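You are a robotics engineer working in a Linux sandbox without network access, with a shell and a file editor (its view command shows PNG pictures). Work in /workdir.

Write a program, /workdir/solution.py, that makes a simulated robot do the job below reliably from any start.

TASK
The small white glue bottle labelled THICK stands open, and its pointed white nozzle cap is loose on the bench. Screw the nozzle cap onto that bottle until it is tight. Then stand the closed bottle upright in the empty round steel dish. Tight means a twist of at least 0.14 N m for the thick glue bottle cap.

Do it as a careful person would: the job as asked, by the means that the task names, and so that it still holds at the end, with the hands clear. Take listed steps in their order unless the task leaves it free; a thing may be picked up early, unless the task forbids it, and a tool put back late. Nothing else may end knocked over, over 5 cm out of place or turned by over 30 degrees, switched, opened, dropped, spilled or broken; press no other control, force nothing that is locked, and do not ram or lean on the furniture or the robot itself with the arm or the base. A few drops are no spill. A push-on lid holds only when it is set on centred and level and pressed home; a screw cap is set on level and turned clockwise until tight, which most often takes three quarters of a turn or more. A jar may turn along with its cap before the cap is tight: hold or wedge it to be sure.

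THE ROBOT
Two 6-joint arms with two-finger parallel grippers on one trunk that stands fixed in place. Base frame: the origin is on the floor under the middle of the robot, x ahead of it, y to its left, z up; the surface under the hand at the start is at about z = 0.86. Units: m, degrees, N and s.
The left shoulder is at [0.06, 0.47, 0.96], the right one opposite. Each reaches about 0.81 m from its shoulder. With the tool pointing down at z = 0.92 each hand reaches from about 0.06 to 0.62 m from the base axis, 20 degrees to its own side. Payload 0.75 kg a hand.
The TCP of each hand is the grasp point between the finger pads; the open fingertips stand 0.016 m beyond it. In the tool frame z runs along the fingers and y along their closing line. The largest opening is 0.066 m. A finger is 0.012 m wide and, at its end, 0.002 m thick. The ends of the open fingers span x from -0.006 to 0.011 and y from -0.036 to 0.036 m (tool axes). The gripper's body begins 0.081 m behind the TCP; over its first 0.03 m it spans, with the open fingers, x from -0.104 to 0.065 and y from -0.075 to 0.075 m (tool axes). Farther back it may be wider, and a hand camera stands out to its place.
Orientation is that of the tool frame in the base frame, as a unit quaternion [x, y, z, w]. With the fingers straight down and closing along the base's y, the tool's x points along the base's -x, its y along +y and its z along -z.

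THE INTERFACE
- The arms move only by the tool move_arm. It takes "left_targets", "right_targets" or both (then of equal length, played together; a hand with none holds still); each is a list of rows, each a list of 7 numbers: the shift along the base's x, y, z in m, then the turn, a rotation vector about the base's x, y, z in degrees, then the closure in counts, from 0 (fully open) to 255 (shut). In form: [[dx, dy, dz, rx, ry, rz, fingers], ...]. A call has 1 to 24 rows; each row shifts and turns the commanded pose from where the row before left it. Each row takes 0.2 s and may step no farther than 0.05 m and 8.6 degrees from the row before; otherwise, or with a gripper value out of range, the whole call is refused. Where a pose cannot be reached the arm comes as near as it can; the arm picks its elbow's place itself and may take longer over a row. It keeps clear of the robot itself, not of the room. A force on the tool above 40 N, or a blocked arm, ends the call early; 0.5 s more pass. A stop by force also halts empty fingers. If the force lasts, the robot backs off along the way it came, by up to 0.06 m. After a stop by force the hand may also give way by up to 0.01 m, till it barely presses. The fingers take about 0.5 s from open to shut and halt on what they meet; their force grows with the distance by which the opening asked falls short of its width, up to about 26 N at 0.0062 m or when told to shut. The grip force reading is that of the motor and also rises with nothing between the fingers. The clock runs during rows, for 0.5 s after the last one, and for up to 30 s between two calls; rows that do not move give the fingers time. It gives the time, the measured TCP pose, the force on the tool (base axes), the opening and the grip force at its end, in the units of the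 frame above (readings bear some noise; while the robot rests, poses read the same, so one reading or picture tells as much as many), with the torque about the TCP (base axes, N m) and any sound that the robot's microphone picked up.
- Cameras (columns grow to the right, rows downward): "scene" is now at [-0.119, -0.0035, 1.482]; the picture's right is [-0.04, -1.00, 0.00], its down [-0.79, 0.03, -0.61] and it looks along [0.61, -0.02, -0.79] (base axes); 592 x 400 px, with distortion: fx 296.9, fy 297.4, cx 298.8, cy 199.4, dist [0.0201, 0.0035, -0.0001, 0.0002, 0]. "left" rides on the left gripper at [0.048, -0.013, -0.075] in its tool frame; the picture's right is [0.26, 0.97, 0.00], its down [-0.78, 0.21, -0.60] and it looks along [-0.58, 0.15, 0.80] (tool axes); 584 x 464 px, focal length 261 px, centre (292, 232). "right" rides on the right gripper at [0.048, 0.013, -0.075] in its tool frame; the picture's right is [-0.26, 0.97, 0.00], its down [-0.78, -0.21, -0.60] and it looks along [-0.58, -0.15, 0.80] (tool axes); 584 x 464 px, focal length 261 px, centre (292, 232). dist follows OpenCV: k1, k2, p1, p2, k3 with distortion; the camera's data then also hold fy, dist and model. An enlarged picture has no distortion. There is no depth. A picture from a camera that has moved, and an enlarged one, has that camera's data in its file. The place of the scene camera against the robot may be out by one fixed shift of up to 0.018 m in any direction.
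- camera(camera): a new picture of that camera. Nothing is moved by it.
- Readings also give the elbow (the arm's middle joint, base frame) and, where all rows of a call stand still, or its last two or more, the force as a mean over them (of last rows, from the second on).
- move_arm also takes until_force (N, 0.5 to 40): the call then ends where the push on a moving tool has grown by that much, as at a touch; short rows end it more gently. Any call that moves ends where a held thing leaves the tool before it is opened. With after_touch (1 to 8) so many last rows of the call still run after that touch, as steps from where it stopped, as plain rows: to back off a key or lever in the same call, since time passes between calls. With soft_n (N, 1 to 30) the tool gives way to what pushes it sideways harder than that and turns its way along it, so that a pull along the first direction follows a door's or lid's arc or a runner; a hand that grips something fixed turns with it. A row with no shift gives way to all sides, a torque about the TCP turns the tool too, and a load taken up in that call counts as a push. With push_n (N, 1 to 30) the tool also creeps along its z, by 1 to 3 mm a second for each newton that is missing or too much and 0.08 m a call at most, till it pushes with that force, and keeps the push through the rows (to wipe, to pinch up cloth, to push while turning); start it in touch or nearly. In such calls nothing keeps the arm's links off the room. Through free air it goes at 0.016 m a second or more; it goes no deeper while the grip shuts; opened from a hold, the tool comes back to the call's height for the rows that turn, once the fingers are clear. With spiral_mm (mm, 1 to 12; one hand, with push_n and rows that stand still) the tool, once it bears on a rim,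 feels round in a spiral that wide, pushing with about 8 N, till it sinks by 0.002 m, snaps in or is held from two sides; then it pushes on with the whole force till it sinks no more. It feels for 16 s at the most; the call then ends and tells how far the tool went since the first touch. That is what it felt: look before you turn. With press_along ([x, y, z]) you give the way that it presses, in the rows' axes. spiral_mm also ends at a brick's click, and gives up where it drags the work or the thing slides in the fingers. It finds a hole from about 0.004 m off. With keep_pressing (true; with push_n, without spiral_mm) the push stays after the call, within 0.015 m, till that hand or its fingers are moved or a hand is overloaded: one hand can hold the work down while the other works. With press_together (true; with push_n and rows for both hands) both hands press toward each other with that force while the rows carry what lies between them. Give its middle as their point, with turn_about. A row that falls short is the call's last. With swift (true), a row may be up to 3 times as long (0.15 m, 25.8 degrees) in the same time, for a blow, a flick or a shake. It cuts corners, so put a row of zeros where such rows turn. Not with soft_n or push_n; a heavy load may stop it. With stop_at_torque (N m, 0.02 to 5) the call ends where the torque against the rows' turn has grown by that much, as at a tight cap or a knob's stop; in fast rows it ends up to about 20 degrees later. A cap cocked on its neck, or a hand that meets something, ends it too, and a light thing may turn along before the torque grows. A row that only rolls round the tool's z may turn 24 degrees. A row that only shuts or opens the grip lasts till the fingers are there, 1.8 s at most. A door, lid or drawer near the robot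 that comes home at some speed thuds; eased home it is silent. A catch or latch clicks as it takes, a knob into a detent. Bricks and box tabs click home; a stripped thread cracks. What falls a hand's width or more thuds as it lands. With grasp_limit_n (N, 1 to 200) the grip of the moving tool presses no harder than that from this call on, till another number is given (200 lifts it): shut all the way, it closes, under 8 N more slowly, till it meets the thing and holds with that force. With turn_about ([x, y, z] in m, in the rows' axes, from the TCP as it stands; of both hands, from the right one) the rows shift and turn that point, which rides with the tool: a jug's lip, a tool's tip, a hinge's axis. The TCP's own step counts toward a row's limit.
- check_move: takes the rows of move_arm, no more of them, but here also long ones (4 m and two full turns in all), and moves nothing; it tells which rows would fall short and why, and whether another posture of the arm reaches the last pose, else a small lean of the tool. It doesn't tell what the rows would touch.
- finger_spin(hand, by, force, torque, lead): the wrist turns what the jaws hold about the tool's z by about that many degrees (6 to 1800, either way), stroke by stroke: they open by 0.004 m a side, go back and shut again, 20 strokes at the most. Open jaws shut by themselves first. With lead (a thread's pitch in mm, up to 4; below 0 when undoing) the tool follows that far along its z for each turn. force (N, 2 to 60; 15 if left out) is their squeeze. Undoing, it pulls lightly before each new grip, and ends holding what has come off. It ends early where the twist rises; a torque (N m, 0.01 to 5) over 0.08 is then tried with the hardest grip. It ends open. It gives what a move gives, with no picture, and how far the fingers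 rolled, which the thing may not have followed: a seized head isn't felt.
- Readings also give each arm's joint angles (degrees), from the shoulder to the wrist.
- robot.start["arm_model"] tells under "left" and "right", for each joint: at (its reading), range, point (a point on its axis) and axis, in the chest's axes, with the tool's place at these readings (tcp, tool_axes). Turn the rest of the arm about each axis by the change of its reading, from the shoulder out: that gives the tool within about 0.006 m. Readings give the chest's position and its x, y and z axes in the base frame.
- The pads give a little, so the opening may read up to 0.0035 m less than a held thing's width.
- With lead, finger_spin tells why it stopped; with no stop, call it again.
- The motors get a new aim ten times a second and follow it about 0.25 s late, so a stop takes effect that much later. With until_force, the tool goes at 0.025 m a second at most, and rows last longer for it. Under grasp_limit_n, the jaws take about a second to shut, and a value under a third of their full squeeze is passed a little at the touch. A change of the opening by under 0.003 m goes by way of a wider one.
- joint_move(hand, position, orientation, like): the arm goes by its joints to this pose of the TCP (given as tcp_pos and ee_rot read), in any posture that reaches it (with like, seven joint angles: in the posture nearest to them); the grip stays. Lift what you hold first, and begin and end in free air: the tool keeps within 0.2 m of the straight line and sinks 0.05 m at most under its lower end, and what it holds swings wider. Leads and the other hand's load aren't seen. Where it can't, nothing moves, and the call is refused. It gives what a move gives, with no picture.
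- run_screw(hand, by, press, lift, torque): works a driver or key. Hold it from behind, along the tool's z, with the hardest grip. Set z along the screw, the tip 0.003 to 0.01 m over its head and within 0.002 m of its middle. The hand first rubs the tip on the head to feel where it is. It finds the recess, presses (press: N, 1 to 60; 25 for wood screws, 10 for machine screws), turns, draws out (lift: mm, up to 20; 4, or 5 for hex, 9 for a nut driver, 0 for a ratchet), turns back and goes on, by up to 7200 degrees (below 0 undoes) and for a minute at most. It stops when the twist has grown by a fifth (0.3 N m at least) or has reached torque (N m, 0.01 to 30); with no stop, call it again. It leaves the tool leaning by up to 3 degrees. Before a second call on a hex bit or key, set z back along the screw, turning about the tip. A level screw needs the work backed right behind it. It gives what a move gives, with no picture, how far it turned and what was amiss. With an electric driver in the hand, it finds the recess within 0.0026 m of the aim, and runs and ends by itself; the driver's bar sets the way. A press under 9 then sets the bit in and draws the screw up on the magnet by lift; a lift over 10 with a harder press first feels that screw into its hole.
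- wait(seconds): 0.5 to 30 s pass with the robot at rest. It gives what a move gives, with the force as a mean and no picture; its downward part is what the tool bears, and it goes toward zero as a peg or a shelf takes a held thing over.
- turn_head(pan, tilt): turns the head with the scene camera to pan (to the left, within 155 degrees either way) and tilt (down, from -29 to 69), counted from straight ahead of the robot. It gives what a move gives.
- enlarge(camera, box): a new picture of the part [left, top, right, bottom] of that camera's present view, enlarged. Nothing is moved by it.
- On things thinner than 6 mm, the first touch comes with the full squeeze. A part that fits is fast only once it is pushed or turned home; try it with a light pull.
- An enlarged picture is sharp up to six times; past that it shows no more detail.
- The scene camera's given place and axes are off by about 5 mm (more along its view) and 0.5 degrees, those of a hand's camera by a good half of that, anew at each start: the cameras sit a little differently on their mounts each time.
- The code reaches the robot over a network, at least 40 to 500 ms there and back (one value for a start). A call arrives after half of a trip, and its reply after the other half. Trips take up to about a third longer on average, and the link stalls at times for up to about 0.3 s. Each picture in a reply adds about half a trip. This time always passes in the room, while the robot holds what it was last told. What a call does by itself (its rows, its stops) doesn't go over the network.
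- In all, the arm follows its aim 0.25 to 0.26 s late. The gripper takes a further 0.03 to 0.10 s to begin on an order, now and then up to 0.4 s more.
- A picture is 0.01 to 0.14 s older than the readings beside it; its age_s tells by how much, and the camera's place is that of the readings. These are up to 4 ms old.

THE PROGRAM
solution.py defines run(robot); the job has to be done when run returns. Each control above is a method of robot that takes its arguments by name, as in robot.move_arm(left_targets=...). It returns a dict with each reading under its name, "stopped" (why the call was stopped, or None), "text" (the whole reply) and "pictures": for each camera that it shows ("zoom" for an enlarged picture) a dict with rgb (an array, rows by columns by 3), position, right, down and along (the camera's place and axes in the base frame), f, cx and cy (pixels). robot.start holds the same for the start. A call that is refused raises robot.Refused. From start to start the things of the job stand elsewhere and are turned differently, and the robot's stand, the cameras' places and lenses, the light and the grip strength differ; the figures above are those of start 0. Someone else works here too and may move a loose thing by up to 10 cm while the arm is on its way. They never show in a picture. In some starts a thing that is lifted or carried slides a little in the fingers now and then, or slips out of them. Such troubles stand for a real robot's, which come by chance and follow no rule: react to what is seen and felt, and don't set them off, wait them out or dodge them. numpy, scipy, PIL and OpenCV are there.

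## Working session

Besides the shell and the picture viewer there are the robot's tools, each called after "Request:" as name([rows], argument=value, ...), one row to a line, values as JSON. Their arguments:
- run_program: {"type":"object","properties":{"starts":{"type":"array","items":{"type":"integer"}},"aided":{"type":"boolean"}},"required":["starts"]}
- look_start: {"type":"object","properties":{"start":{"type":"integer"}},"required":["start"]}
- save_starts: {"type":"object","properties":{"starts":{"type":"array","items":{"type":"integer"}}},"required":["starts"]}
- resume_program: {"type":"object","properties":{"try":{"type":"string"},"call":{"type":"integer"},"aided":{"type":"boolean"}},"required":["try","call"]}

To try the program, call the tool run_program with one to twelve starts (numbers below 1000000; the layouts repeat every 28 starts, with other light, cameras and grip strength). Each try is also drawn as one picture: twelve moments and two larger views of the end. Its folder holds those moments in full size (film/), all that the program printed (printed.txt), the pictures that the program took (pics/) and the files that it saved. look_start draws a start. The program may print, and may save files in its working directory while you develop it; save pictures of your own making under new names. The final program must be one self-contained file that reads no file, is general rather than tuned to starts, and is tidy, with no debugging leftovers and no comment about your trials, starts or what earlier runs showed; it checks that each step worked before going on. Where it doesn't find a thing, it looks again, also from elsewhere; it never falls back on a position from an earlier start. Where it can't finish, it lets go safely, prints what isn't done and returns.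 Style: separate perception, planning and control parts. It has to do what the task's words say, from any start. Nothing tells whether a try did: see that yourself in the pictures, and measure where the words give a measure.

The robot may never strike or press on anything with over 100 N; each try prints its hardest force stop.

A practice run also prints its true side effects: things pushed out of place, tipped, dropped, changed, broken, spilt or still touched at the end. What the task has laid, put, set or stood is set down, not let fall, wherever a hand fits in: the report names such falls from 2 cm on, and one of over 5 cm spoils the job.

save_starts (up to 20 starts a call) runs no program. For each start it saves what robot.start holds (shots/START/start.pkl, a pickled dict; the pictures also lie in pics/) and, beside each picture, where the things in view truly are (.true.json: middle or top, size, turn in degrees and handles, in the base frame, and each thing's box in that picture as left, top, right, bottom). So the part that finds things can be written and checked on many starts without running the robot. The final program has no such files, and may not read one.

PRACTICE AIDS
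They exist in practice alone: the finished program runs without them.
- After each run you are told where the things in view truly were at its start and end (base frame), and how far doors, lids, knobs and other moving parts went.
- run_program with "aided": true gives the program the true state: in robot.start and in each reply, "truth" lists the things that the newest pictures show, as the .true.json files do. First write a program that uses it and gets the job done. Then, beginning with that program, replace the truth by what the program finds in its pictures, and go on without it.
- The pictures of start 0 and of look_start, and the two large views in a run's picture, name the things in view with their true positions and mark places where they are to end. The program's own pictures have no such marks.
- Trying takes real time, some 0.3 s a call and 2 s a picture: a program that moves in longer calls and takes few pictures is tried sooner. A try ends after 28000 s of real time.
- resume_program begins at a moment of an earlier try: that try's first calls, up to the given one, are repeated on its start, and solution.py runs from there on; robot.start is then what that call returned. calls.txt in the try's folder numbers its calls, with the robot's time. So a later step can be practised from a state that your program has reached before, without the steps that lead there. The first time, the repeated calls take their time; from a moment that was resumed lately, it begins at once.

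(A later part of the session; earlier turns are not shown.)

Request:
run_program(starts=[40,28,29,30,32,35,41,46,47,57,62,71], aided=true)

```text
start 40: the program ran to its end; ended at 405 s after 296 calls; force stops 0; side effects: none; picture: runs/039_start40/film.png
truly, at the start (base frame, m): thick glue bottle middle [0.517, -0.003, 0.889], turned 86.0 degrees; screw dish top [0.439, 0.199, 0.862], turned -120.0 degrees; thick glue bottle cap middle [0.45, -0.08, 0.881], turned -90.0 degrees; steel screw dish middle [0.439, 0.199, 0.869], turned -120.0 degrees; green battery middle [0.61, -0.085, 0.887], turned -90.0 degrees; black spare pickup middle [0.64, -0.16, 0.873], turned -90.0 degrees
truly, at the end (base frame, m): thick glue bottle middle [0.439, 0.199, 0.893], turned -165.0 degrees; screw dish top [0.439, 0.199, 0.862], turned -120.0 degrees; thick glue bottle cap middle [0.439, 0.199, 0.935], turned 56.0 degrees; pickup screw middle [0.61, 0.542, 0.865], turned -90.0 degrees; steel screw dish middle [0.439, 0.199, 0.869], turned -120.0 degrees; pickup screw middle [0.61, 0.572, 0.865], turned -90.0 degrees; guitar bridge middle [0.645, 0.535, 0.869], turned -10.0 degrees; pickup selector switch middle [0.7, 0.366, 0.967], turned to -0.0 degrees (shut -22.0, open 22.0); green buffing compound bar middle [0.703, 0.482, 0.871], turned -84.0 degrees; soldering iron cord middle [0.71, -0.425, 0.868]; felt oil pad middle [0.635, 0.73, 0.877], turned -90.0 degrees; spare volume pot middle [0.664, -0.675, 0.873], turned -90.0 degrees
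truly, parts that move: pickup selector switch turns from -22 (shut) to 22 (open) degrees: -0 at the start, -0 to -0 on the way, -0 at the end; tailpiece turns from 0 (shut) to 110 (open) degrees: -0 at the start, -0 to -0 on the way, -0 at the end; bass thumbwheel turns from 0 (shut) to 360 (open) degrees: 0 at the start, 0 to 0 on the way, 0 at the end; treble thumbwheel turns from 0 (shut) to 360 (open) degrees: 0 at the start, 0 to 0 on the way, 0 at the end; top tool chest drawer slides from 0 (shut) to 375 (open) mm: 0 at the start, 0 to 0 on the way, 0 at the end
The cap is turned to a twist of 0.32 N m.
Done: the bottle is closed tight and stands in the dish.
calls 296 real 672 s cpu 27

start 28: the program ran to its end; ended at 271 s after 220 calls; force stops 0; side effects: none; picture: runs/039_start28/film.png
truly, at the start (base frame, m): thick glue bottle middle [0.504, -0.012, 0.889], turned -3.0 degrees; screw dish top [0.405, -0.066, 0.862], turned -66.0 degrees; steel screw dish middle [0.405, -0.066, 0.869], turned -66.0 degrees; thick glue bottle cap middle [0.4, -0.18, 0.881], turned -90.0 degrees; green battery middle [0.56, -0.185, 0.887], turned -90.0 degrees; pickup selector switch middle [0.65, 0.266, 0.967], turned to -0.0 degrees (shut -22.0, open 22.0); black spare pickup middle [0.59, -0.26, 0.873], turned -90.0 degrees; bass thumbwheel middle [0.711, 0.062, 0.971], turned to 0.0 degrees (shut 0.0, open 360.0)
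truly, at the end (base frame, m): thick glue bottle middle [0.406, -0.066, 0.893], turned -44.0 degrees; screw dish top [0.405, -0.066, 0.862], turned -66.0 degrees; pickup screw middle [0.56, 0.472, 0.865], turned -90.0 degrees; pickup screw middle [0.56, 0.442, 0.865], turned -90.0 degrees; guitar bridge middle [0.595, 0.435, 0.869], turned -10.0 degrees; felt oil pad middle [0.585, 0.63, 0.877], turned -90.0 degrees; green buffing compound bar middle [0.653, 0.382, 0.871], turned -84.0 degrees; black spare pickup middle [0.59, -0.26, 0.873], turned -90.0 degrees; soldering iron middle [0.691, -0.385, 0.904], turned 0.0 degrees; pickup selector switch middle [0.65, 0.266, 0.967], turned to -0.0 degrees (shut -22.0, open 22.0); soldering iron cord middle [0.66, -0.525, 0.868]; old toothbrush middle [0.665, 0.53, 0.871], turned -88.0 degrees; green battery middle [0.56, -0.185, 0.887], turned -90.0 degrees; thick glue bottle cap middle [0.406, -0.066, 0.935], turned -73.0 degrees; soldering iron stand middle [0.68, -0.385, 0.889], turned -90.0 degrees
truly, parts that move: pickup selector switch turns from -22 (shut) to 22 (open) degrees: -0 at the start, -0 to -0 on the way, -0 at the end; bass thumbwheel turns from 0 (shut) to 360 (open) degrees: 0 at the start, 0 to 0 on the way, 0 at the end; tailpiece turns from 0 (shut) to 110 (open) degrees: -0 at the start, -0 to -0 on the way, -0 at the end; treble thumbwheel turns from 0 (shut) to 360 (open) degrees: 0 at the start, 0 to 0 on the way, 0 at the end; neck volume knob turns from 0 (shut) to 300 (open) degrees: 0 at the start, 0 to 0 on the way, 0 at the end; neck tone knob turns from 0 (shut) to 300 (open) degrees: 0 at the start, 0 to 0 on the way, 0 at the end; top tool chest drawer slides from 0 (shut) to 375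 (open) mm: 0 at the start, 0 to 0 on the way, 0 at the end
The cap is turned to a twist of 0.29 N m.
Done: the bottle is closed tight and stands in the dish.
calls 220 real 493 s cpu 17

start 29: the program ran to its end; ended at 283 s after 226 calls; force stops 0; side effects: none; picture: runs/039_start29/film.png
truly, at the start (base frame, m): thick glue bottle middle [0.442, -0.179, 0.889], turned -81.0 degrees; screw dish top [0.403, 0.254, 0.862], turned -43.0 degrees; thick glue bottle cap middle [0.4, -0.13, 0.881], turned -90.0 degrees; steel screw dish middle [0.403, 0.254, 0.869], turned -43.0 degrees; green battery middle [0.56, -0.135, 0.887], turned -90.0 degrees; black spare pickup middle [0.59, -0.21, 0.873], turned -90.0 degrees; soldering iron middle [0.691, -0.335, 0.904], turned 0.0 degrees
truly, at the end (base frame, m): thick glue bottle middle [0.404, 0.253, 0.893], turned -2.0 degrees; screw dish top [0.403, 0.254, 0.862], turned -43.0 degrees; thick glue bottle cap middle [0.404, 0.253, 0.935], turned 88.0 degrees; steel screw dish middle [0.403, 0.254, 0.869], turned -43.0 degrees; pickup screw middle [0.56, 0.492, 0.865], turned -90.0 degrees; pickup screw middle [0.56, 0.522, 0.865], turned -90.0 degrees; guitar bridge middle [0.595, 0.485, 0.869], turned -10.0 degrees; felt oil pad middle [0.585, 0.68, 0.877], turned -90.0 degrees; pickup selector switch middle [0.65, 0.316, 0.967], turned to -0.0 degrees (shut -22.0, open 22.0); green buffing compound bar middle [0.653, 0.432, 0.871], turned -84.0 degrees; soldering iron cord middle [0.66, -0.475, 0.868]; soldering iron middle [0.691, -0.335, 0.904], turned 0.0 degrees; old toothbrush middle [0.665, 0.58, 0.871], turned -88.0 degrees; black spare pickup middle [0.59, -0.21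, 0.873], turned -90.0 degrees
truly, parts that move: pickup selector switch turns from -22 (shut) to 22 (open) degrees: -0 at the start, -0 to -0 on the way, -0 at the end; tailpiece turns from 0 (shut) to 110 (open) degrees: -0 at the start, -0 to -0 on the way, -0 at the end; bass thumbwheel turns from 0 (shut) to 360 (open) degrees: 0 at the start, 0 to 0 on the way, 0 at the end; treble thumbwheel turns from 0 (shut) to 360 (open) degrees: 0 at the start, 0 to 0 on the way, 0 at the end
The cap is turned to a twist of 0.37 N m.
Done: the bottle is closed tight and stands in the dish.
calls 226 real 530 s cpu 18

start 30: the program ran to its end; ended at 382 s after 264 calls; force stops 0; side effects: none; picture: runs/039_start30/film.png
truly, at the start (base frame, m): thick glue bottle middle [0.46, -0.136, 0.889], turned -176.0 degrees; screw dish top [0.396, -0.025, 0.862], turned 80.0 degrees; steel screw dish middle [0.396, -0.025, 0.869], turned 80.0 degrees; thick glue bottle cap middle [0.4, -0.13, 0.881], turned -90.0 degrees; green battery middle [0.56, -0.135, 0.887], turned -90.0 degrees; black spare pickup middle [0.59, -0.21, 0.873], turned -90.0 degrees; soldering iron middle [0.691, -0.335, 0.904], turned 0.0 degrees; soldering iron stand middle [0.68, -0.335, 0.889], turned -90.0 degrees; bass thumbwheel middle [0.711, 0.112, 0.971], turned to 0.0 degrees (shut 0.0, open 360.0)
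truly, at the end (base frame, m): thick glue bottle middle [0.397, -0.025, 0.893], turned 84.0 degrees; screw dish top [0.396, -0.025, 0.862], turned 80.0 degrees; pickup screw middle [0.56, 0.492, 0.865], turned -90.0 degrees; pickup screw middle [0.56, 0.522, 0.865], turned -90.0 degrees; guitar bridge middle [0.595, 0.485, 0.869], turned -10.0 degrees; pickup selector switch middle [0.65, 0.316, 0.967], turned to -0.0 degrees (shut -22.0, open 22.0); felt oil pad middle [0.585, 0.68, 0.877], turned -90.0 degrees; green buffing compound bar middle [0.653, 0.432, 0.871], turned -84.0 degrees; soldering iron cord middle [0.66, -0.475, 0.868]; soldering iron middle [0.691, -0.335, 0.904], turned 0.0 degrees; black spare pickup middle [0.59, -0.21, 0.873], turned -90.0 degrees; old toothbrush middle [0.665, 0.58, 0.871], turned -88.0 degrees
truly, parts that move: bass thumbwheel turns from 0 (shut) to 360 (open) degrees: 0 at the start, 0 to 0 on the way, 0 at the end; pickup selector switch turns from -22 (shut) to 22 (open) degrees: -0 at the start, -0 to -0 on the way, -0 at the end; tailpiece turns from 0 (shut) to 110 (open) degrees: -0 at the start, -0 to -0 on the way, -0 at the end; top tool chest drawer slides from 0 (shut) to 375 (open) mm: 0 at the start, 0 to 0 on the way, 0 at the end; treble thumbwheel turns from 0 (shut) to 360 (open) degrees: 0 at the start, 0 to 0 on the way, 0 at the end; neck volume knob turns from 0 (shut) to 300 (open) degrees: 0 at the start, 0 to 0 on the way, 0 at the end
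The cap is turned to a twist of 0.27 N m.
Beginning anew: the closed bottle does not come down to the bench.
Done: the bottle is closed tight and stands in the dish.
calls 264 real 636 s cpu 21

start 32: the program ran to its end; ended at 347 s after 243 calls; force stops 0; side effects: none; picture: runs/039_start32/film.png
truly, at the start (base frame, m): thick glue bottle middle [0.322, 0.048, 0.889], turned -170.0 degrees; screw dish top [0.384, 0.222, 0.862], turned 95.0 degrees; steel screw dish middle [0.384, 0.222, 0.869], turned 95.0 degrees; thick glue bottle cap middle [0.4, -0.13, 0.881], turned -90.0 degrees; green battery middle [0.56, -0.135, 0.887], turned -90.0 degrees; pickup selector switch middle [0.65, 0.316, 0.967], turned to -0.0 degrees (shut -22.0, open 22.0); black spare pickup middle [0.59, -0.21, 0.873], turned -90.0 degrees; bass thumbwheel middle [0.711, 0.112, 0.971], turned to 0.0 degrees (shut 0.0, open 360.0)
truly, at the end (base frame, m): thick glue bottle middle [0.382, 0.22, 0.893], turned -58.0 degrees; screw dish top [0.384, 0.222, 0.862], turned 94.0 degrees; thick glue bottle cap middle [0.382, 0.22, 0.935], turned -148.0 degrees; steel screw dish middle [0.384, 0.222, 0.869], turned 94.0 degrees; pickup screw middle [0.56, 0.492, 0.865], turned -90.0 degrees; pickup screw middle [0.56, 0.522, 0.865], turned -90.0 degrees; guitar bridge middle [0.595, 0.485, 0.869], turned -10.0 degrees; pickup selector switch middle [0.65, 0.316, 0.967], turned to -0.0 degrees (shut -22.0, open 22.0); felt oil pad middle [0.585, 0.68, 0.877], turned -90.0 degrees; green buffing compound bar middle [0.653, 0.432, 0.871], turned -84.0 degrees; soldering iron cord middle [0.66, -0.475, 0.868]; soldering iron middle [0.691, -0.335, 0.904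], turned 0.0 degrees; old toothbrush middle [0.665, 0.58, 0.871], turned -88.0 degrees; black spare pickup middle [0.59, -0.21, 0.873], turned -90.0 degrees
truly, parts that move: pickup selector switch turns from -22 (shut) to 22 (open) degrees: -0 at the start, -0 to -0 on the way, -0 at the end; bass thumbwheel turns from 0 (shut) to 360 (open) degrees: 0 at the start, 0 to 0 on the way, 0 at the end; tailpiece turns from 0 (shut) to 110 (open) degrees: -0 at the start, -0 to -0 on the way, -0 at the end; treble thumbwheel turns from 0 (shut) to 360 (open) degrees: 0 at the start, 0 to 0 on the way, 0 at the end
The cap is turned to a twist of 0.35 N m.
Done: the bottle is closed tight and stands in the dish.
calls 243 real 577 s cpu 20

start 35: the program ran to its end; ended at 314 s after 247 calls; force stops 0; side effects: none; picture: runs/039_start35/film.png
truly, at the start (base frame, m): thick glue bottle middle [0.368, -0.004, 0.889], turned -3.0 degrees; screw dish top [0.379, 0.109, 0.862], turned -152.0 degrees; thick glue bottle cap middle [0.35, -0.13, 0.881], turned -90.0 degrees; steel screw dish middle [0.379, 0.109, 0.869], turned -152.0 degrees; green battery middle [0.51, -0.135, 0.887], turned -90.0 degrees; pickup selector switch middle [0.6, 0.316, 0.967], turned to -0.0 degrees (shut -22.0, open 22.0); black spare pickup middle [0.54, -0.21, 0.873], turned -90.0 degrees; bass thumbwheel middle [0.661, 0.112, 0.971], turned to 0.0 degrees (shut 0.0, open 360.0); gold guitar middle [0.7, 0.398, 0.926], turned -90.0 degrees; tailpiece middle [0.7, -0.01, 0.966], turned to -0.0 degrees (shut 0.0, open 110.0); treble thumbwheel middle [0.739, 0.115, 0.971], turned to 0.0 degrees (shut 0.0, open 360.0); soldering iron middle [0.641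, -0.335, 0.904], turned 0.0 degrees; neck pickup middle [0.741, 0.225, 0.982], turned -108.0 degrees; guitar bridge middle [0.545, 0.485, 0.869], turned -10.0 degrees; green buffing compound bar middle [0.603, 0.432, 0.871], turned -84.0 degrees
truly, at the end (base frame, m): thick glue bottle middle [0.379, 0.107, 0.893], turned 63.0 degrees; screw dish top [0.379, 0.109, 0.862], turned -152.0 degrees; pickup screw middle [0.51, 0.491, 0.865], turned -90.0 degrees; pickup screw middle [0.51, 0.521, 0.865], turned -90.0 degrees; guitar bridge middle [0.545, 0.485, 0.869], turned -10.0 degrees; felt oil pad middle [0.535, 0.68, 0.877], turned -90.0 degrees; pickup selector switch middle [0.6, 0.316, 0.967], turned to -0.0 degrees (shut -22.0, open 22.0); green buffing compound bar middle [0.603, 0.432, 0.871], turned -84.0 degrees; thick glue bottle cap middle [0.379, 0.107, 0.935], turned -175.0 degrees; soldering iron cord middle [0.61, -0.475, 0.868]; soldering iron middle [0.641, -0.335, 0.904], turned 0.0 degrees; steel screw dish middle [0.379, 0.109, 0.869], turned -152.0 degrees; old toothbrush middle [0.615, 0.58, 0.871], turned -88.0 degrees; black spare pickup middle [0.54, -0.21, 0.873], turned -90.0 degrees; soldering iron stand middle [0.63, -0.335, 0.889], turned -90.0 degrees
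truly, parts that move: pickup selector switch turns from -22 (shut) to 22 (open) degrees: -0 at the start, -0 to -0 on the way, -0 at the end; bass thumbwheel turns from 0 (shut) to 360 (open) degrees: 0 at the start, 0 to 0 on the way, 0 at the end; tailpiece turns from 0 (shut) to 110 (open) degrees: -0 at the start, -0 to -0 on the way, -0 at the end; treble thumbwheel turns from 0 (shut) to 360 (open) degrees: 0 at the start, 0 to 0 on the way, 0 at the end; neck volume knob turns from 0 (shut) to 300 (open) degrees: 0 at the start, 0 to 0 on the way, 0 at the end; neck tone knob turns from 0 (shut) to 300 (open) degrees: 0 at the start, 0 to 0 on the way, 0 at the end
Beginning anew: the right camera does not show the bottle where it should be.
The cap is turned to a twist of 0.27 N m.
Done: the bottle is closed tight and stands in the dish.
calls 247 real 566 s cpu 26

start 41: the program ran to its end; ended at 263 s after 218 calls; force stops 0; side effects: none; picture: runs/039_start41/film.png
truly, at the start (base frame, m): thick glue bottle middle [0.263, 0.031, 0.889], turned 10.0 degrees; screw dish top [0.372, 0.296, 0.862], turned 119.0 degrees; thick glue bottle cap middle [0.35, -0.08, 0.881], turned -90.0 degrees; steel screw dish middle [0.372, 0.296, 0.869], turned 119.0 degrees; green battery middle [0.51, -0.085, 0.887], turned -90.0 degrees; pickup selector switch middle [0.6, 0.366, 0.967], turned to -0.0 degrees (shut -22.0, open 22.0); bass thumbwheel middle [0.661, 0.162, 0.971], turned to 0.0 degrees (shut 0.0, open 360.0); black spare pickup middle [0.54, -0.16, 0.873], turned -90.0 degrees; gold guitar middle [0.7, 0.448, 0.926], turned -90.0 degrees; treble thumbwheel middle [0.739, 0.165, 0.971], turned to 0.0 degrees (shut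 0.0, open 360.0); tailpiece middle [0.7, 0.04, 0.966], turned to -0.0 degrees (shut 0.0, open 110.0); neck pickup middle [0.741, 0.275, 0.982], turned -108.0 degrees; green buffing compound bar middle [0.603, 0.482, 0.871], turned -84.0 degrees; guitar bridge middle [0.545, 0.535, 0.869], turned -10.0 degrees; braided pickup lead middle [0.737, 0.24, 0.894]; soldering iron middle [0.641, -0.285, 0.904], turned 0.0 degrees
truly, at the end (base frame, m): thick glue bottle middle [0.371, 0.296, 0.893], turned 116.0 degrees; screw dish top [0.372, 0.297, 0.862], turned 120.0 degrees; thick glue bottle cap middle [0.371, 0.296, 0.935], turned 157.0 degrees; steel screw dish middle [0.372, 0.297, 0.869], turned 120.0 degrees; pickup screw middle [0.51, 0.541, 0.865], turned -90.0 degrees; pickup screw middle [0.51, 0.571, 0.865], turned -90.0 degrees; guitar bridge middle [0.545, 0.535, 0.869], turned -10.0 degrees; pickup selector switch middle [0.6, 0.366, 0.967], turned to -0.0 degrees (shut -22.0, open 22.0); green buffing compound bar middle [0.603, 0.482, 0.871], turned -84.0 degrees; soldering iron cord middle [0.61, -0.425, 0.868]; felt oil pad middle [0.535, 0.73, 0.877], turned -90.0 degrees; spare volume pot middle [0.564, -0.675, 0.873], turned -90.0 degrees; soldering iron middle [0.641, -0.285, 0.904], turned 0.0 degrees
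truly, parts that move: pickup selector switch turns from -22 (shut) to 22 (open) degrees: -0 at the start, -0 to -0 on the way, -0 at the end; bass thumbwheel turns from 0 (shut) to 360 (open) degrees: 0 at the start, 0 to 0 on the way, 0 at the end; treble thumbwheel turns from 0 (shut) to 360 (open) degrees: 0 at the start, 0 to 0 on the way, 0 at the end; tailpiece turns from 0 (shut) to 110 (open) degrees: -0 at the start, -0 to -0 on the way, -0 at the end; spare pot's shaft turns from 0 (shut) to 300 (open) degrees: 0 at the start, 0 to 0 on the way, 0 at the end; top tool chest drawer slides from 0 (shut) to 375 (open) mm: 0 at the start, 0 to 0 on the way, 0 at the end; neck volume knob turns from 0 (shut) to 300 (open) degrees: 0 at the start, 0 to 0 on the way, 0 at the end
Beginning anew: the right camera does not show the bottle where it should be.
The cap is turned to a twist of 0.28 N m.
Done: the bottle is closed tight and stands in the dish.
calls 218 real 511 s cpu 22

start 46: the program ran to its end; ended at 377 s after 264 calls; force stops 0; side effects: none; picture: runs/039_start46/film.png
truly, at the start (base frame, m): thick glue bottle middle [0.541, -0.023, 0.889], turned -45.0 degrees; screw dish top [0.487, 0.073, 0.862], turned 28.0 degrees; thick glue bottle cap middle [0.45, -0.08, 0.881], turned -90.0 degrees; steel screw dish middle [0.487, 0.073, 0.869], turned 28.0 degrees; green battery middle [0.61, -0.085, 0.887], turned -90.0 degrees; black spare pickup middle [0.64, -0.16, 0.873], turned -90.0 degrees; soldering iron middle [0.741, -0.285, 0.904], turned 0.0 degrees
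truly, at the end (base frame, m): thick glue bottle middle [0.483, 0.08, 0.893], turned -155.0 degrees; screw dish top [0.479, 0.078, 0.862], turned 34.0 degrees; pickup screw middle [0.61, 0.542, 0.865], turned -90.0 degrees; pickup screw middle [0.61, 0.572, 0.865], turned -90.0 degrees; guitar bridge middle [0.645, 0.535, 0.869], turned -10.0 degrees; pickup selector switch middle [0.7, 0.366, 0.967], turned to -0.0 degrees (shut -22.0, open 22.0); green buffing compound bar middle [0.703, 0.482, 0.871], turned -84.0 degrees; soldering iron cord middle [0.71, -0.425, 0.868]; thick glue bottle cap middle [0.483, 0.08, 0.935], turned 18.0 degrees; felt oil pad middle [0.635, 0.73, 0.877], turned -90.0 degrees; spare volume pot middle [0.664, -0.675, 0.873], turned -90.0 degrees
truly, parts that move: pickup selector switch turns from -22 (shut) to 22 (open) degrees: -0 at the start, -0 to -0 on the way, -0 at the end; tailpiece turns from 0 (shut) to 110 (open) degrees: -0 at the start, -0 to -0 on the way, -0 at the end; bass thumbwheel turns from 0 (shut) to 360 (open) degrees: 0 at the start, 0 to 0 on the way, 0 at the end; treble thumbwheel turns from 0 (shut) to 360 (open) degrees: 0 at the start, 0 to 0 on the way, 0 at the end; top tool chest drawer slides from 0 (shut) to 375 (open) mm: 0 at the start, 0 to 0 on the way, 0 at the end; neck volume knob turns from 0 (shut) to 300 (open) degrees: 0 at the start, 0 to 0 on the way, 0 at the end
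The cap is turned to a twist of 0.32 N m.
Done: the bottle is closed tight and stands in the dish.
calls 264 real 637 s cpu 24

start 47: the program ran to its end; ended at 333 s after 274 calls; force stops 0; side effects: none; picture: runs/039_start47/film.png
truly, at the start (base frame, m): thick glue bottle middle [0.42, 0.098, 0.889], turned 150.0 degrees; screw dish top [0.427, 0.244, 0.862], turned 130.0 degrees; thick glue bottle cap middle [0.4, -0.08, 0.881], turned -90.0 degrees; steel screw dish middle [0.427, 0.244, 0.869], turned 130.0 degrees; green battery middle [0.56, -0.085, 0.887], turned -90.0 degrees; black spare pickup middle [0.59, -0.16, 0.873], turned -90.0 degrees; pickup selector switch middle [0.65, 0.366, 0.967], turned to -0.0 degrees (shut -22.0, open 22.0); bass thumbwheel middle [0.711, 0.162, 0.971], turned to 0.0 degrees (shut 0.0, open 360.0)
truly, at the end (base frame, m): thick glue bottle middle [0.423, 0.244, 0.893], turned 46.0 degrees; screw dish top [0.423, 0.245, 0.862], turned 125.0 degrees; thick glue bottle cap middle [0.423, 0.244, 0.935], turned 58.0 degrees; steel screw dish middle [0.423, 0.245, 0.869], turned 125.0 degrees; pickup screw middle [0.56, 0.542, 0.865], turned -90.0 degrees; pickup screw middle [0.56, 0.572, 0.865], turned -90.0 degrees; guitar bridge middle [0.595, 0.535, 0.869], turned -10.0 degrees; pickup selector switch middle [0.65, 0.366, 0.967], turned to -0.0 degrees (shut -22.0, open 22.0); green buffing compound bar middle [0.653, 0.482, 0.871], turned -84.0 degrees; soldering iron cord middle [0.66, -0.425, 0.868]; spare volume pot middle [0.614, -0.675, 0.873], turned -90.0 degrees
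truly, parts that move: pickup selector switch turns from -22 (shut) to 22 (open) degrees: -0 at the start, -0 to -0 on the way, -0 at the end; bass thumbwheel turns from 0 (shut) to 360 (open) degrees: 0 at the start, 0 to 0 on the way, 0 at the end; tailpiece turns from 0 (shut) to 110 (open) degrees: -0 at the start, -0 to -0 on the way, -0 at the end; treble thumbwheel turns from 0 (shut) to 360 (open) degrees: 0 at the start, 0 to 0 on the way, 0 at the end; neck volume knob turns from 0 (shut) to 300 (open) degrees: 0 at the start, 0 to 0 on the way, 0 at the end; top tool chest drawer slides from 0 (shut) to 375 (open) mm: 0 at the start, 0 to 0 on the way, 0 at the end
The cap is turned to a twist of 0.30 N m.
Done: the bottle is closed tight and stands in the dish.
calls 274 real 589 s cpu 22

start 57: the program ran to its end; ended at 317 s after 216 calls; force stops 0; side effects: none; picture: runs/039_start57/film.png
truly, at the start (base frame, m): thick glue bottle middle [0.442, -0.179, 0.889], turned -81.0 degrees; screw dish top [0.403, 0.254, 0.862], turned -43.0 degrees; thick glue bottle cap middle [0.4, -0.13, 0.881], turned -90.0 degrees; green battery middle [0.56, -0.135, 0.887], turned -90.0 degrees; steel screw dish middle [0.403, 0.254, 0.869], turned -43.0 degrees; black spare pickup middle [0.59, -0.21, 0.873], turned -90.0 degrees; soldering iron middle [0.691, -0.335, 0.904], turned 0.0 degrees; soldering iron stand middle [0.68, -0.335, 0.889], turned -90.0 degrees
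truly, at the end (base frame, m): thick glue bottle middle [0.405, 0.251, 0.893], turned 128.0 degrees; screw dish top [0.404, 0.253, 0.862], turned -43.0 degrees; thick glue bottle cap middle [0.405, 0.251, 0.935], turned -137.0 degrees; steel screw dish middle [0.404, 0.253, 0.869], turned -43.0 degrees; pickup screw middle [0.56, 0.492, 0.865], turned -90.0 degrees; pickup screw middle [0.56, 0.522, 0.865], turned -90.0 degrees; guitar bridge middle [0.595, 0.485, 0.869], turned -10.0 degrees; felt oil pad middle [0.585, 0.68, 0.877], turned -90.0 degrees; pickup selector switch middle [0.65, 0.316, 0.967], turned to -0.0 degrees (shut -22.0, open 22.0); green buffing compound bar middle [0.653, 0.432, 0.871], turned -84.0 degrees; soldering iron cord middle [0.66, -0.475, 0.868]; soldering iron middle [0.691, -0.335, 0.904], turned 0.0 degrees; old toothbrush middle [0.665, 0.58, 0.871], turned -88.0 degrees; black spare pickup middle [0.59, -0.21, 0.873], turned -90.0 degrees
truly, parts that move: pickup selector switch turns from -22 (shut) to 22 (open) degrees: -0 at the start, -0 to -0 on the way, -0 at the end; tailpiece turns from 0 (shut) to 110 (open) degrees: -0 at the start, -0 to -0 on the way, -0 at the end; bass thumbwheel turns from 0 (shut) to 360 (open) degrees: 0 at the start, 0 to 0 on the way, 0 at the end; treble thumbwheel turns from 0 (shut) to 360 (open) degrees: 0 at the start, 0 to 0 on the way, 0 at the end; neck volume knob turns from 0 (shut) to 300 (open) degrees: 0 at the start, 0 to 0 on the way, 0 at the end
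The cap is turned to a twist of 0.36 N m.
Done: the bottle is closed tight and stands in the dish.
calls 216 real 548 s cpu 16

start 62: the program ran to its end; ended at 313 s after 215 calls; force stops 0; side effects: none; picture: runs/039_start62/film.png
truly, at the start (base frame, m): thick glue bottle middle [0.259, 0.024, 0.889], turned -127.0 degrees; screw dish top [0.268, 0.145, 0.862], turned 171.0 degrees; steel screw dish middle [0.268, 0.145, 0.869], turned 171.0 degrees; thick glue bottle cap middle [0.35, -0.13, 0.881], turned -90.0 degrees; green battery middle [0.51, -0.135, 0.887], turned -90.0 degrees; pickup selector switch middle [0.6, 0.316, 0.967], turned to -0.0 degrees (shut -22.0, open 22.0); bass thumbwheel middle [0.661, 0.112, 0.971], turned to 0.0 degrees (shut 0.0, open 360.0); black spare pickup middle [0.54, -0.21, 0.873], turned -90.0 degrees; gold guitar middle [0.7, 0.398, 0.926], turned -90.0 degrees; tailpiece middle [0.7, -0.01, 0.966], turned to -0.0 degrees (shut 0.0, open 110.0); treble thumbwheel middle [0.739, 0.115, 0.971], turned to 0.0 degrees (shut 0.0, open 360.0); neck pickup middle [0.741, 0.225, 0.982], turned -108.0 degrees
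truly, at the end (base frame, m): thick glue bottle middle [0.271, 0.142, 0.893], turned 86.0 degrees; screw dish top [0.269, 0.144, 0.862], turned 171.0 degrees; pickup screw middle [0.51, 0.491, 0.865], turned -90.0 degrees; pickup screw middle [0.51, 0.521, 0.865], turned -90.0 degrees; thick glue bottle cap middle [0.271, 0.142, 0.935], turned -35.0 degrees; guitar bridge middle [0.545, 0.485, 0.869], turned -10.0 degrees; steel screw dish middle [0.269, 0.144, 0.869], turned 171.0 degrees; felt oil pad middle [0.535, 0.68, 0.877], turned -90.0 degrees; pickup selector switch middle [0.6, 0.316, 0.967], turned to -0.0 degrees (shut -22.0, open 22.0); green buffing compound bar middle [0.603, 0.432, 0.871], turned -84.0 degrees; soldering iron cord middle [0.61, -0.475, 0.868]; soldering iron middle [0.641, -0.335, 0.904], turned 0.0 degrees; black spare pickup middle [0.54, -0.21, 0.873], turned -90.0 degrees; old toothbrush middle [0.615, 0.58, 0.871], turned -88.0 degrees
truly, parts that move: pickup selector switch turns from -22 (shut) to 22 (open) degrees: -0 at the start, -0 to -0 on the way, -0 at the end; bass thumbwheel turns from 0 (shut) to 360 (open) degrees: 0 at the start, 0 to 0 on the way, 0 at the end; tailpiece turns from 0 (shut) to 110 (open) degrees: -0 at the start, -0 to -0 on the way, -0 at the end; treble thumbwheel turns from 0 (shut) to 360 (open) degrees: 0 at the start, 0 to 0 on the way, 0 at the end; neck volume knob turns from 0 (shut) to 300 (open) degrees: 0 at the start, 0 to 0 on the way, 0 at the end
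The cap is turned to a twist of 0.29 N m.
Done: the bottle is closed tight and stands in the dish.
calls 215 real 530 s cpu 16

start 71: the program ran to its end; ended at 419 s after 310 calls; force stops 0; side effects: none; picture: runs/039_start71/film.png
truly, at the start (base frame, m): thick glue bottle middle [0.439, -0.161, 0.889], turned -77.0 degrees; screw dish top [0.375, 0.192, 0.862], turned -81.0 degrees; thick glue bottle cap middle [0.35, -0.18, 0.881], turned -90.0 degrees; steel screw dish middle [0.375, 0.192, 0.869], turned -81.0 degrees; green battery middle [0.51, -0.185, 0.887], turned -90.0 degrees; black spare pickup middle [0.54, -0.26, 0.873], turned -90.0 degrees; bass thumbwheel middle [0.661, 0.062, 0.971], turned to 0.0 degrees (shut 0.0, open 360.0); pickup selector switch middle [0.6, 0.266, 0.967], turned to -0.0 degrees (shut -22.0, open 22.0); soldering iron middle [0.641, -0.385, 0.904], turned 0.0 degrees; tailpiece middle [0.7, -0.06, 0.966], turned to -0.0 degrees (shut 0.0, open 110.0); soldering iron stand middle [0.63, -0.385, 0.889], turned -90.0 degrees; red test probe middle [0.671, -0.286, 0.868], turned 180.0 degrees; black test probe middle [0.665, -0.308, 0.868], turned 180.0 degrees
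truly, at the end (base frame, m): thick glue bottle middle [0.376, 0.191, 0.893], turned -77.0 degrees; screw dish top [0.376, 0.191, 0.862], turned -81.0 degrees; thick glue bottle cap middle [0.376, 0.191, 0.935], turned 131.0 degrees; pickup screw middle [0.51, 0.472, 0.865], turned -90.0 degrees; pickup screw middle [0.51, 0.442, 0.865], turned -90.0 degrees; steel screw dish middle [0.376, 0.191, 0.869], turned -81.0 degrees; guitar bridge middle [0.545, 0.435, 0.869], turned -10.0 degrees; felt oil pad middle [0.535, 0.63, 0.877], turned -90.0 degrees; black spare pickup middle [0.54, -0.26, 0.873], turned -90.0 degrees; soldering iron middle [0.641, -0.385, 0.904], turned 0.0 degrees; green buffing compound bar middle [0.603, 0.382, 0.871], turned -84.0 degrees; soldering iron cord middle [0.61, -0.525, 0.868]; pickup selector switch middle [0.6, 0.266, 0.967], turned to -0.0 degrees (shut -22.0, open 22.0); old toothbrush middle [0.615, 0.53, 0.871], turned -88.0 degrees; green battery middle [0.51, -0.185, 0.887], turned -90.0 degrees; soldering iron stand middle [0.63, -0.385, 0.889], turned -90.0 degrees
truly, parts that move: bass thumbwheel turns from 0 (shut) to 360 (open) degrees: 0 at the start, 0 to 0 on the way, 0 at the end; pickup selector switch turns from -22 (shut) to 22 (open) degrees: -0 at the start, -0 to -0 on the way, -0 at the end; tailpiece turns from 0 (shut) to 110 (open) degrees: -0 at the start, -0 to -0 on the way, -0 at the end; treble thumbwheel turns from 0 (shut) to 360 (open) degrees: 0 at the start, 0 to 0 on the way, 0 at the end; neck volume knob turns from 0 (shut) to 300 (open) degrees: 0 at the start, 0 to 0 on the way, 0 at the end; top tool chest drawer slides from 0 (shut) to 375 (open) mm: 0 at the start, 0 to 0 on the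 way, 0 at the end
Beginning anew: the bottle has been moved.
The cap is turned to a twist of 0.20 N m.
Done: the bottle is closed tight and stands in the dish.
calls 310 real 706 s cpu 39
```

```bash
cd /workdir; ls; wc -l src/*.py; cat dev/build.py; cat dev/full.py
```

```text
bak
dev
pics
runs
shots
solution.py
src
start0
  270 src/a_geo.py
  341 src/b_perc.py
  241 src/b_scene.py
  255 src/c_plan.py
  183 src/d_ctrl.py
  401 src/e_job.py
 1691 total
import glob
src=''.join(open(f).read() for f in sorted(glob.glob('/workdir/src/*.py')))
open('/workdir/dev/core.py','w').write(src)
import sys; sys.path.insert(0,'/workdir/dev'); import dbg
dbg.TRACE=9
def run(robot): dbg.main(robot)
```

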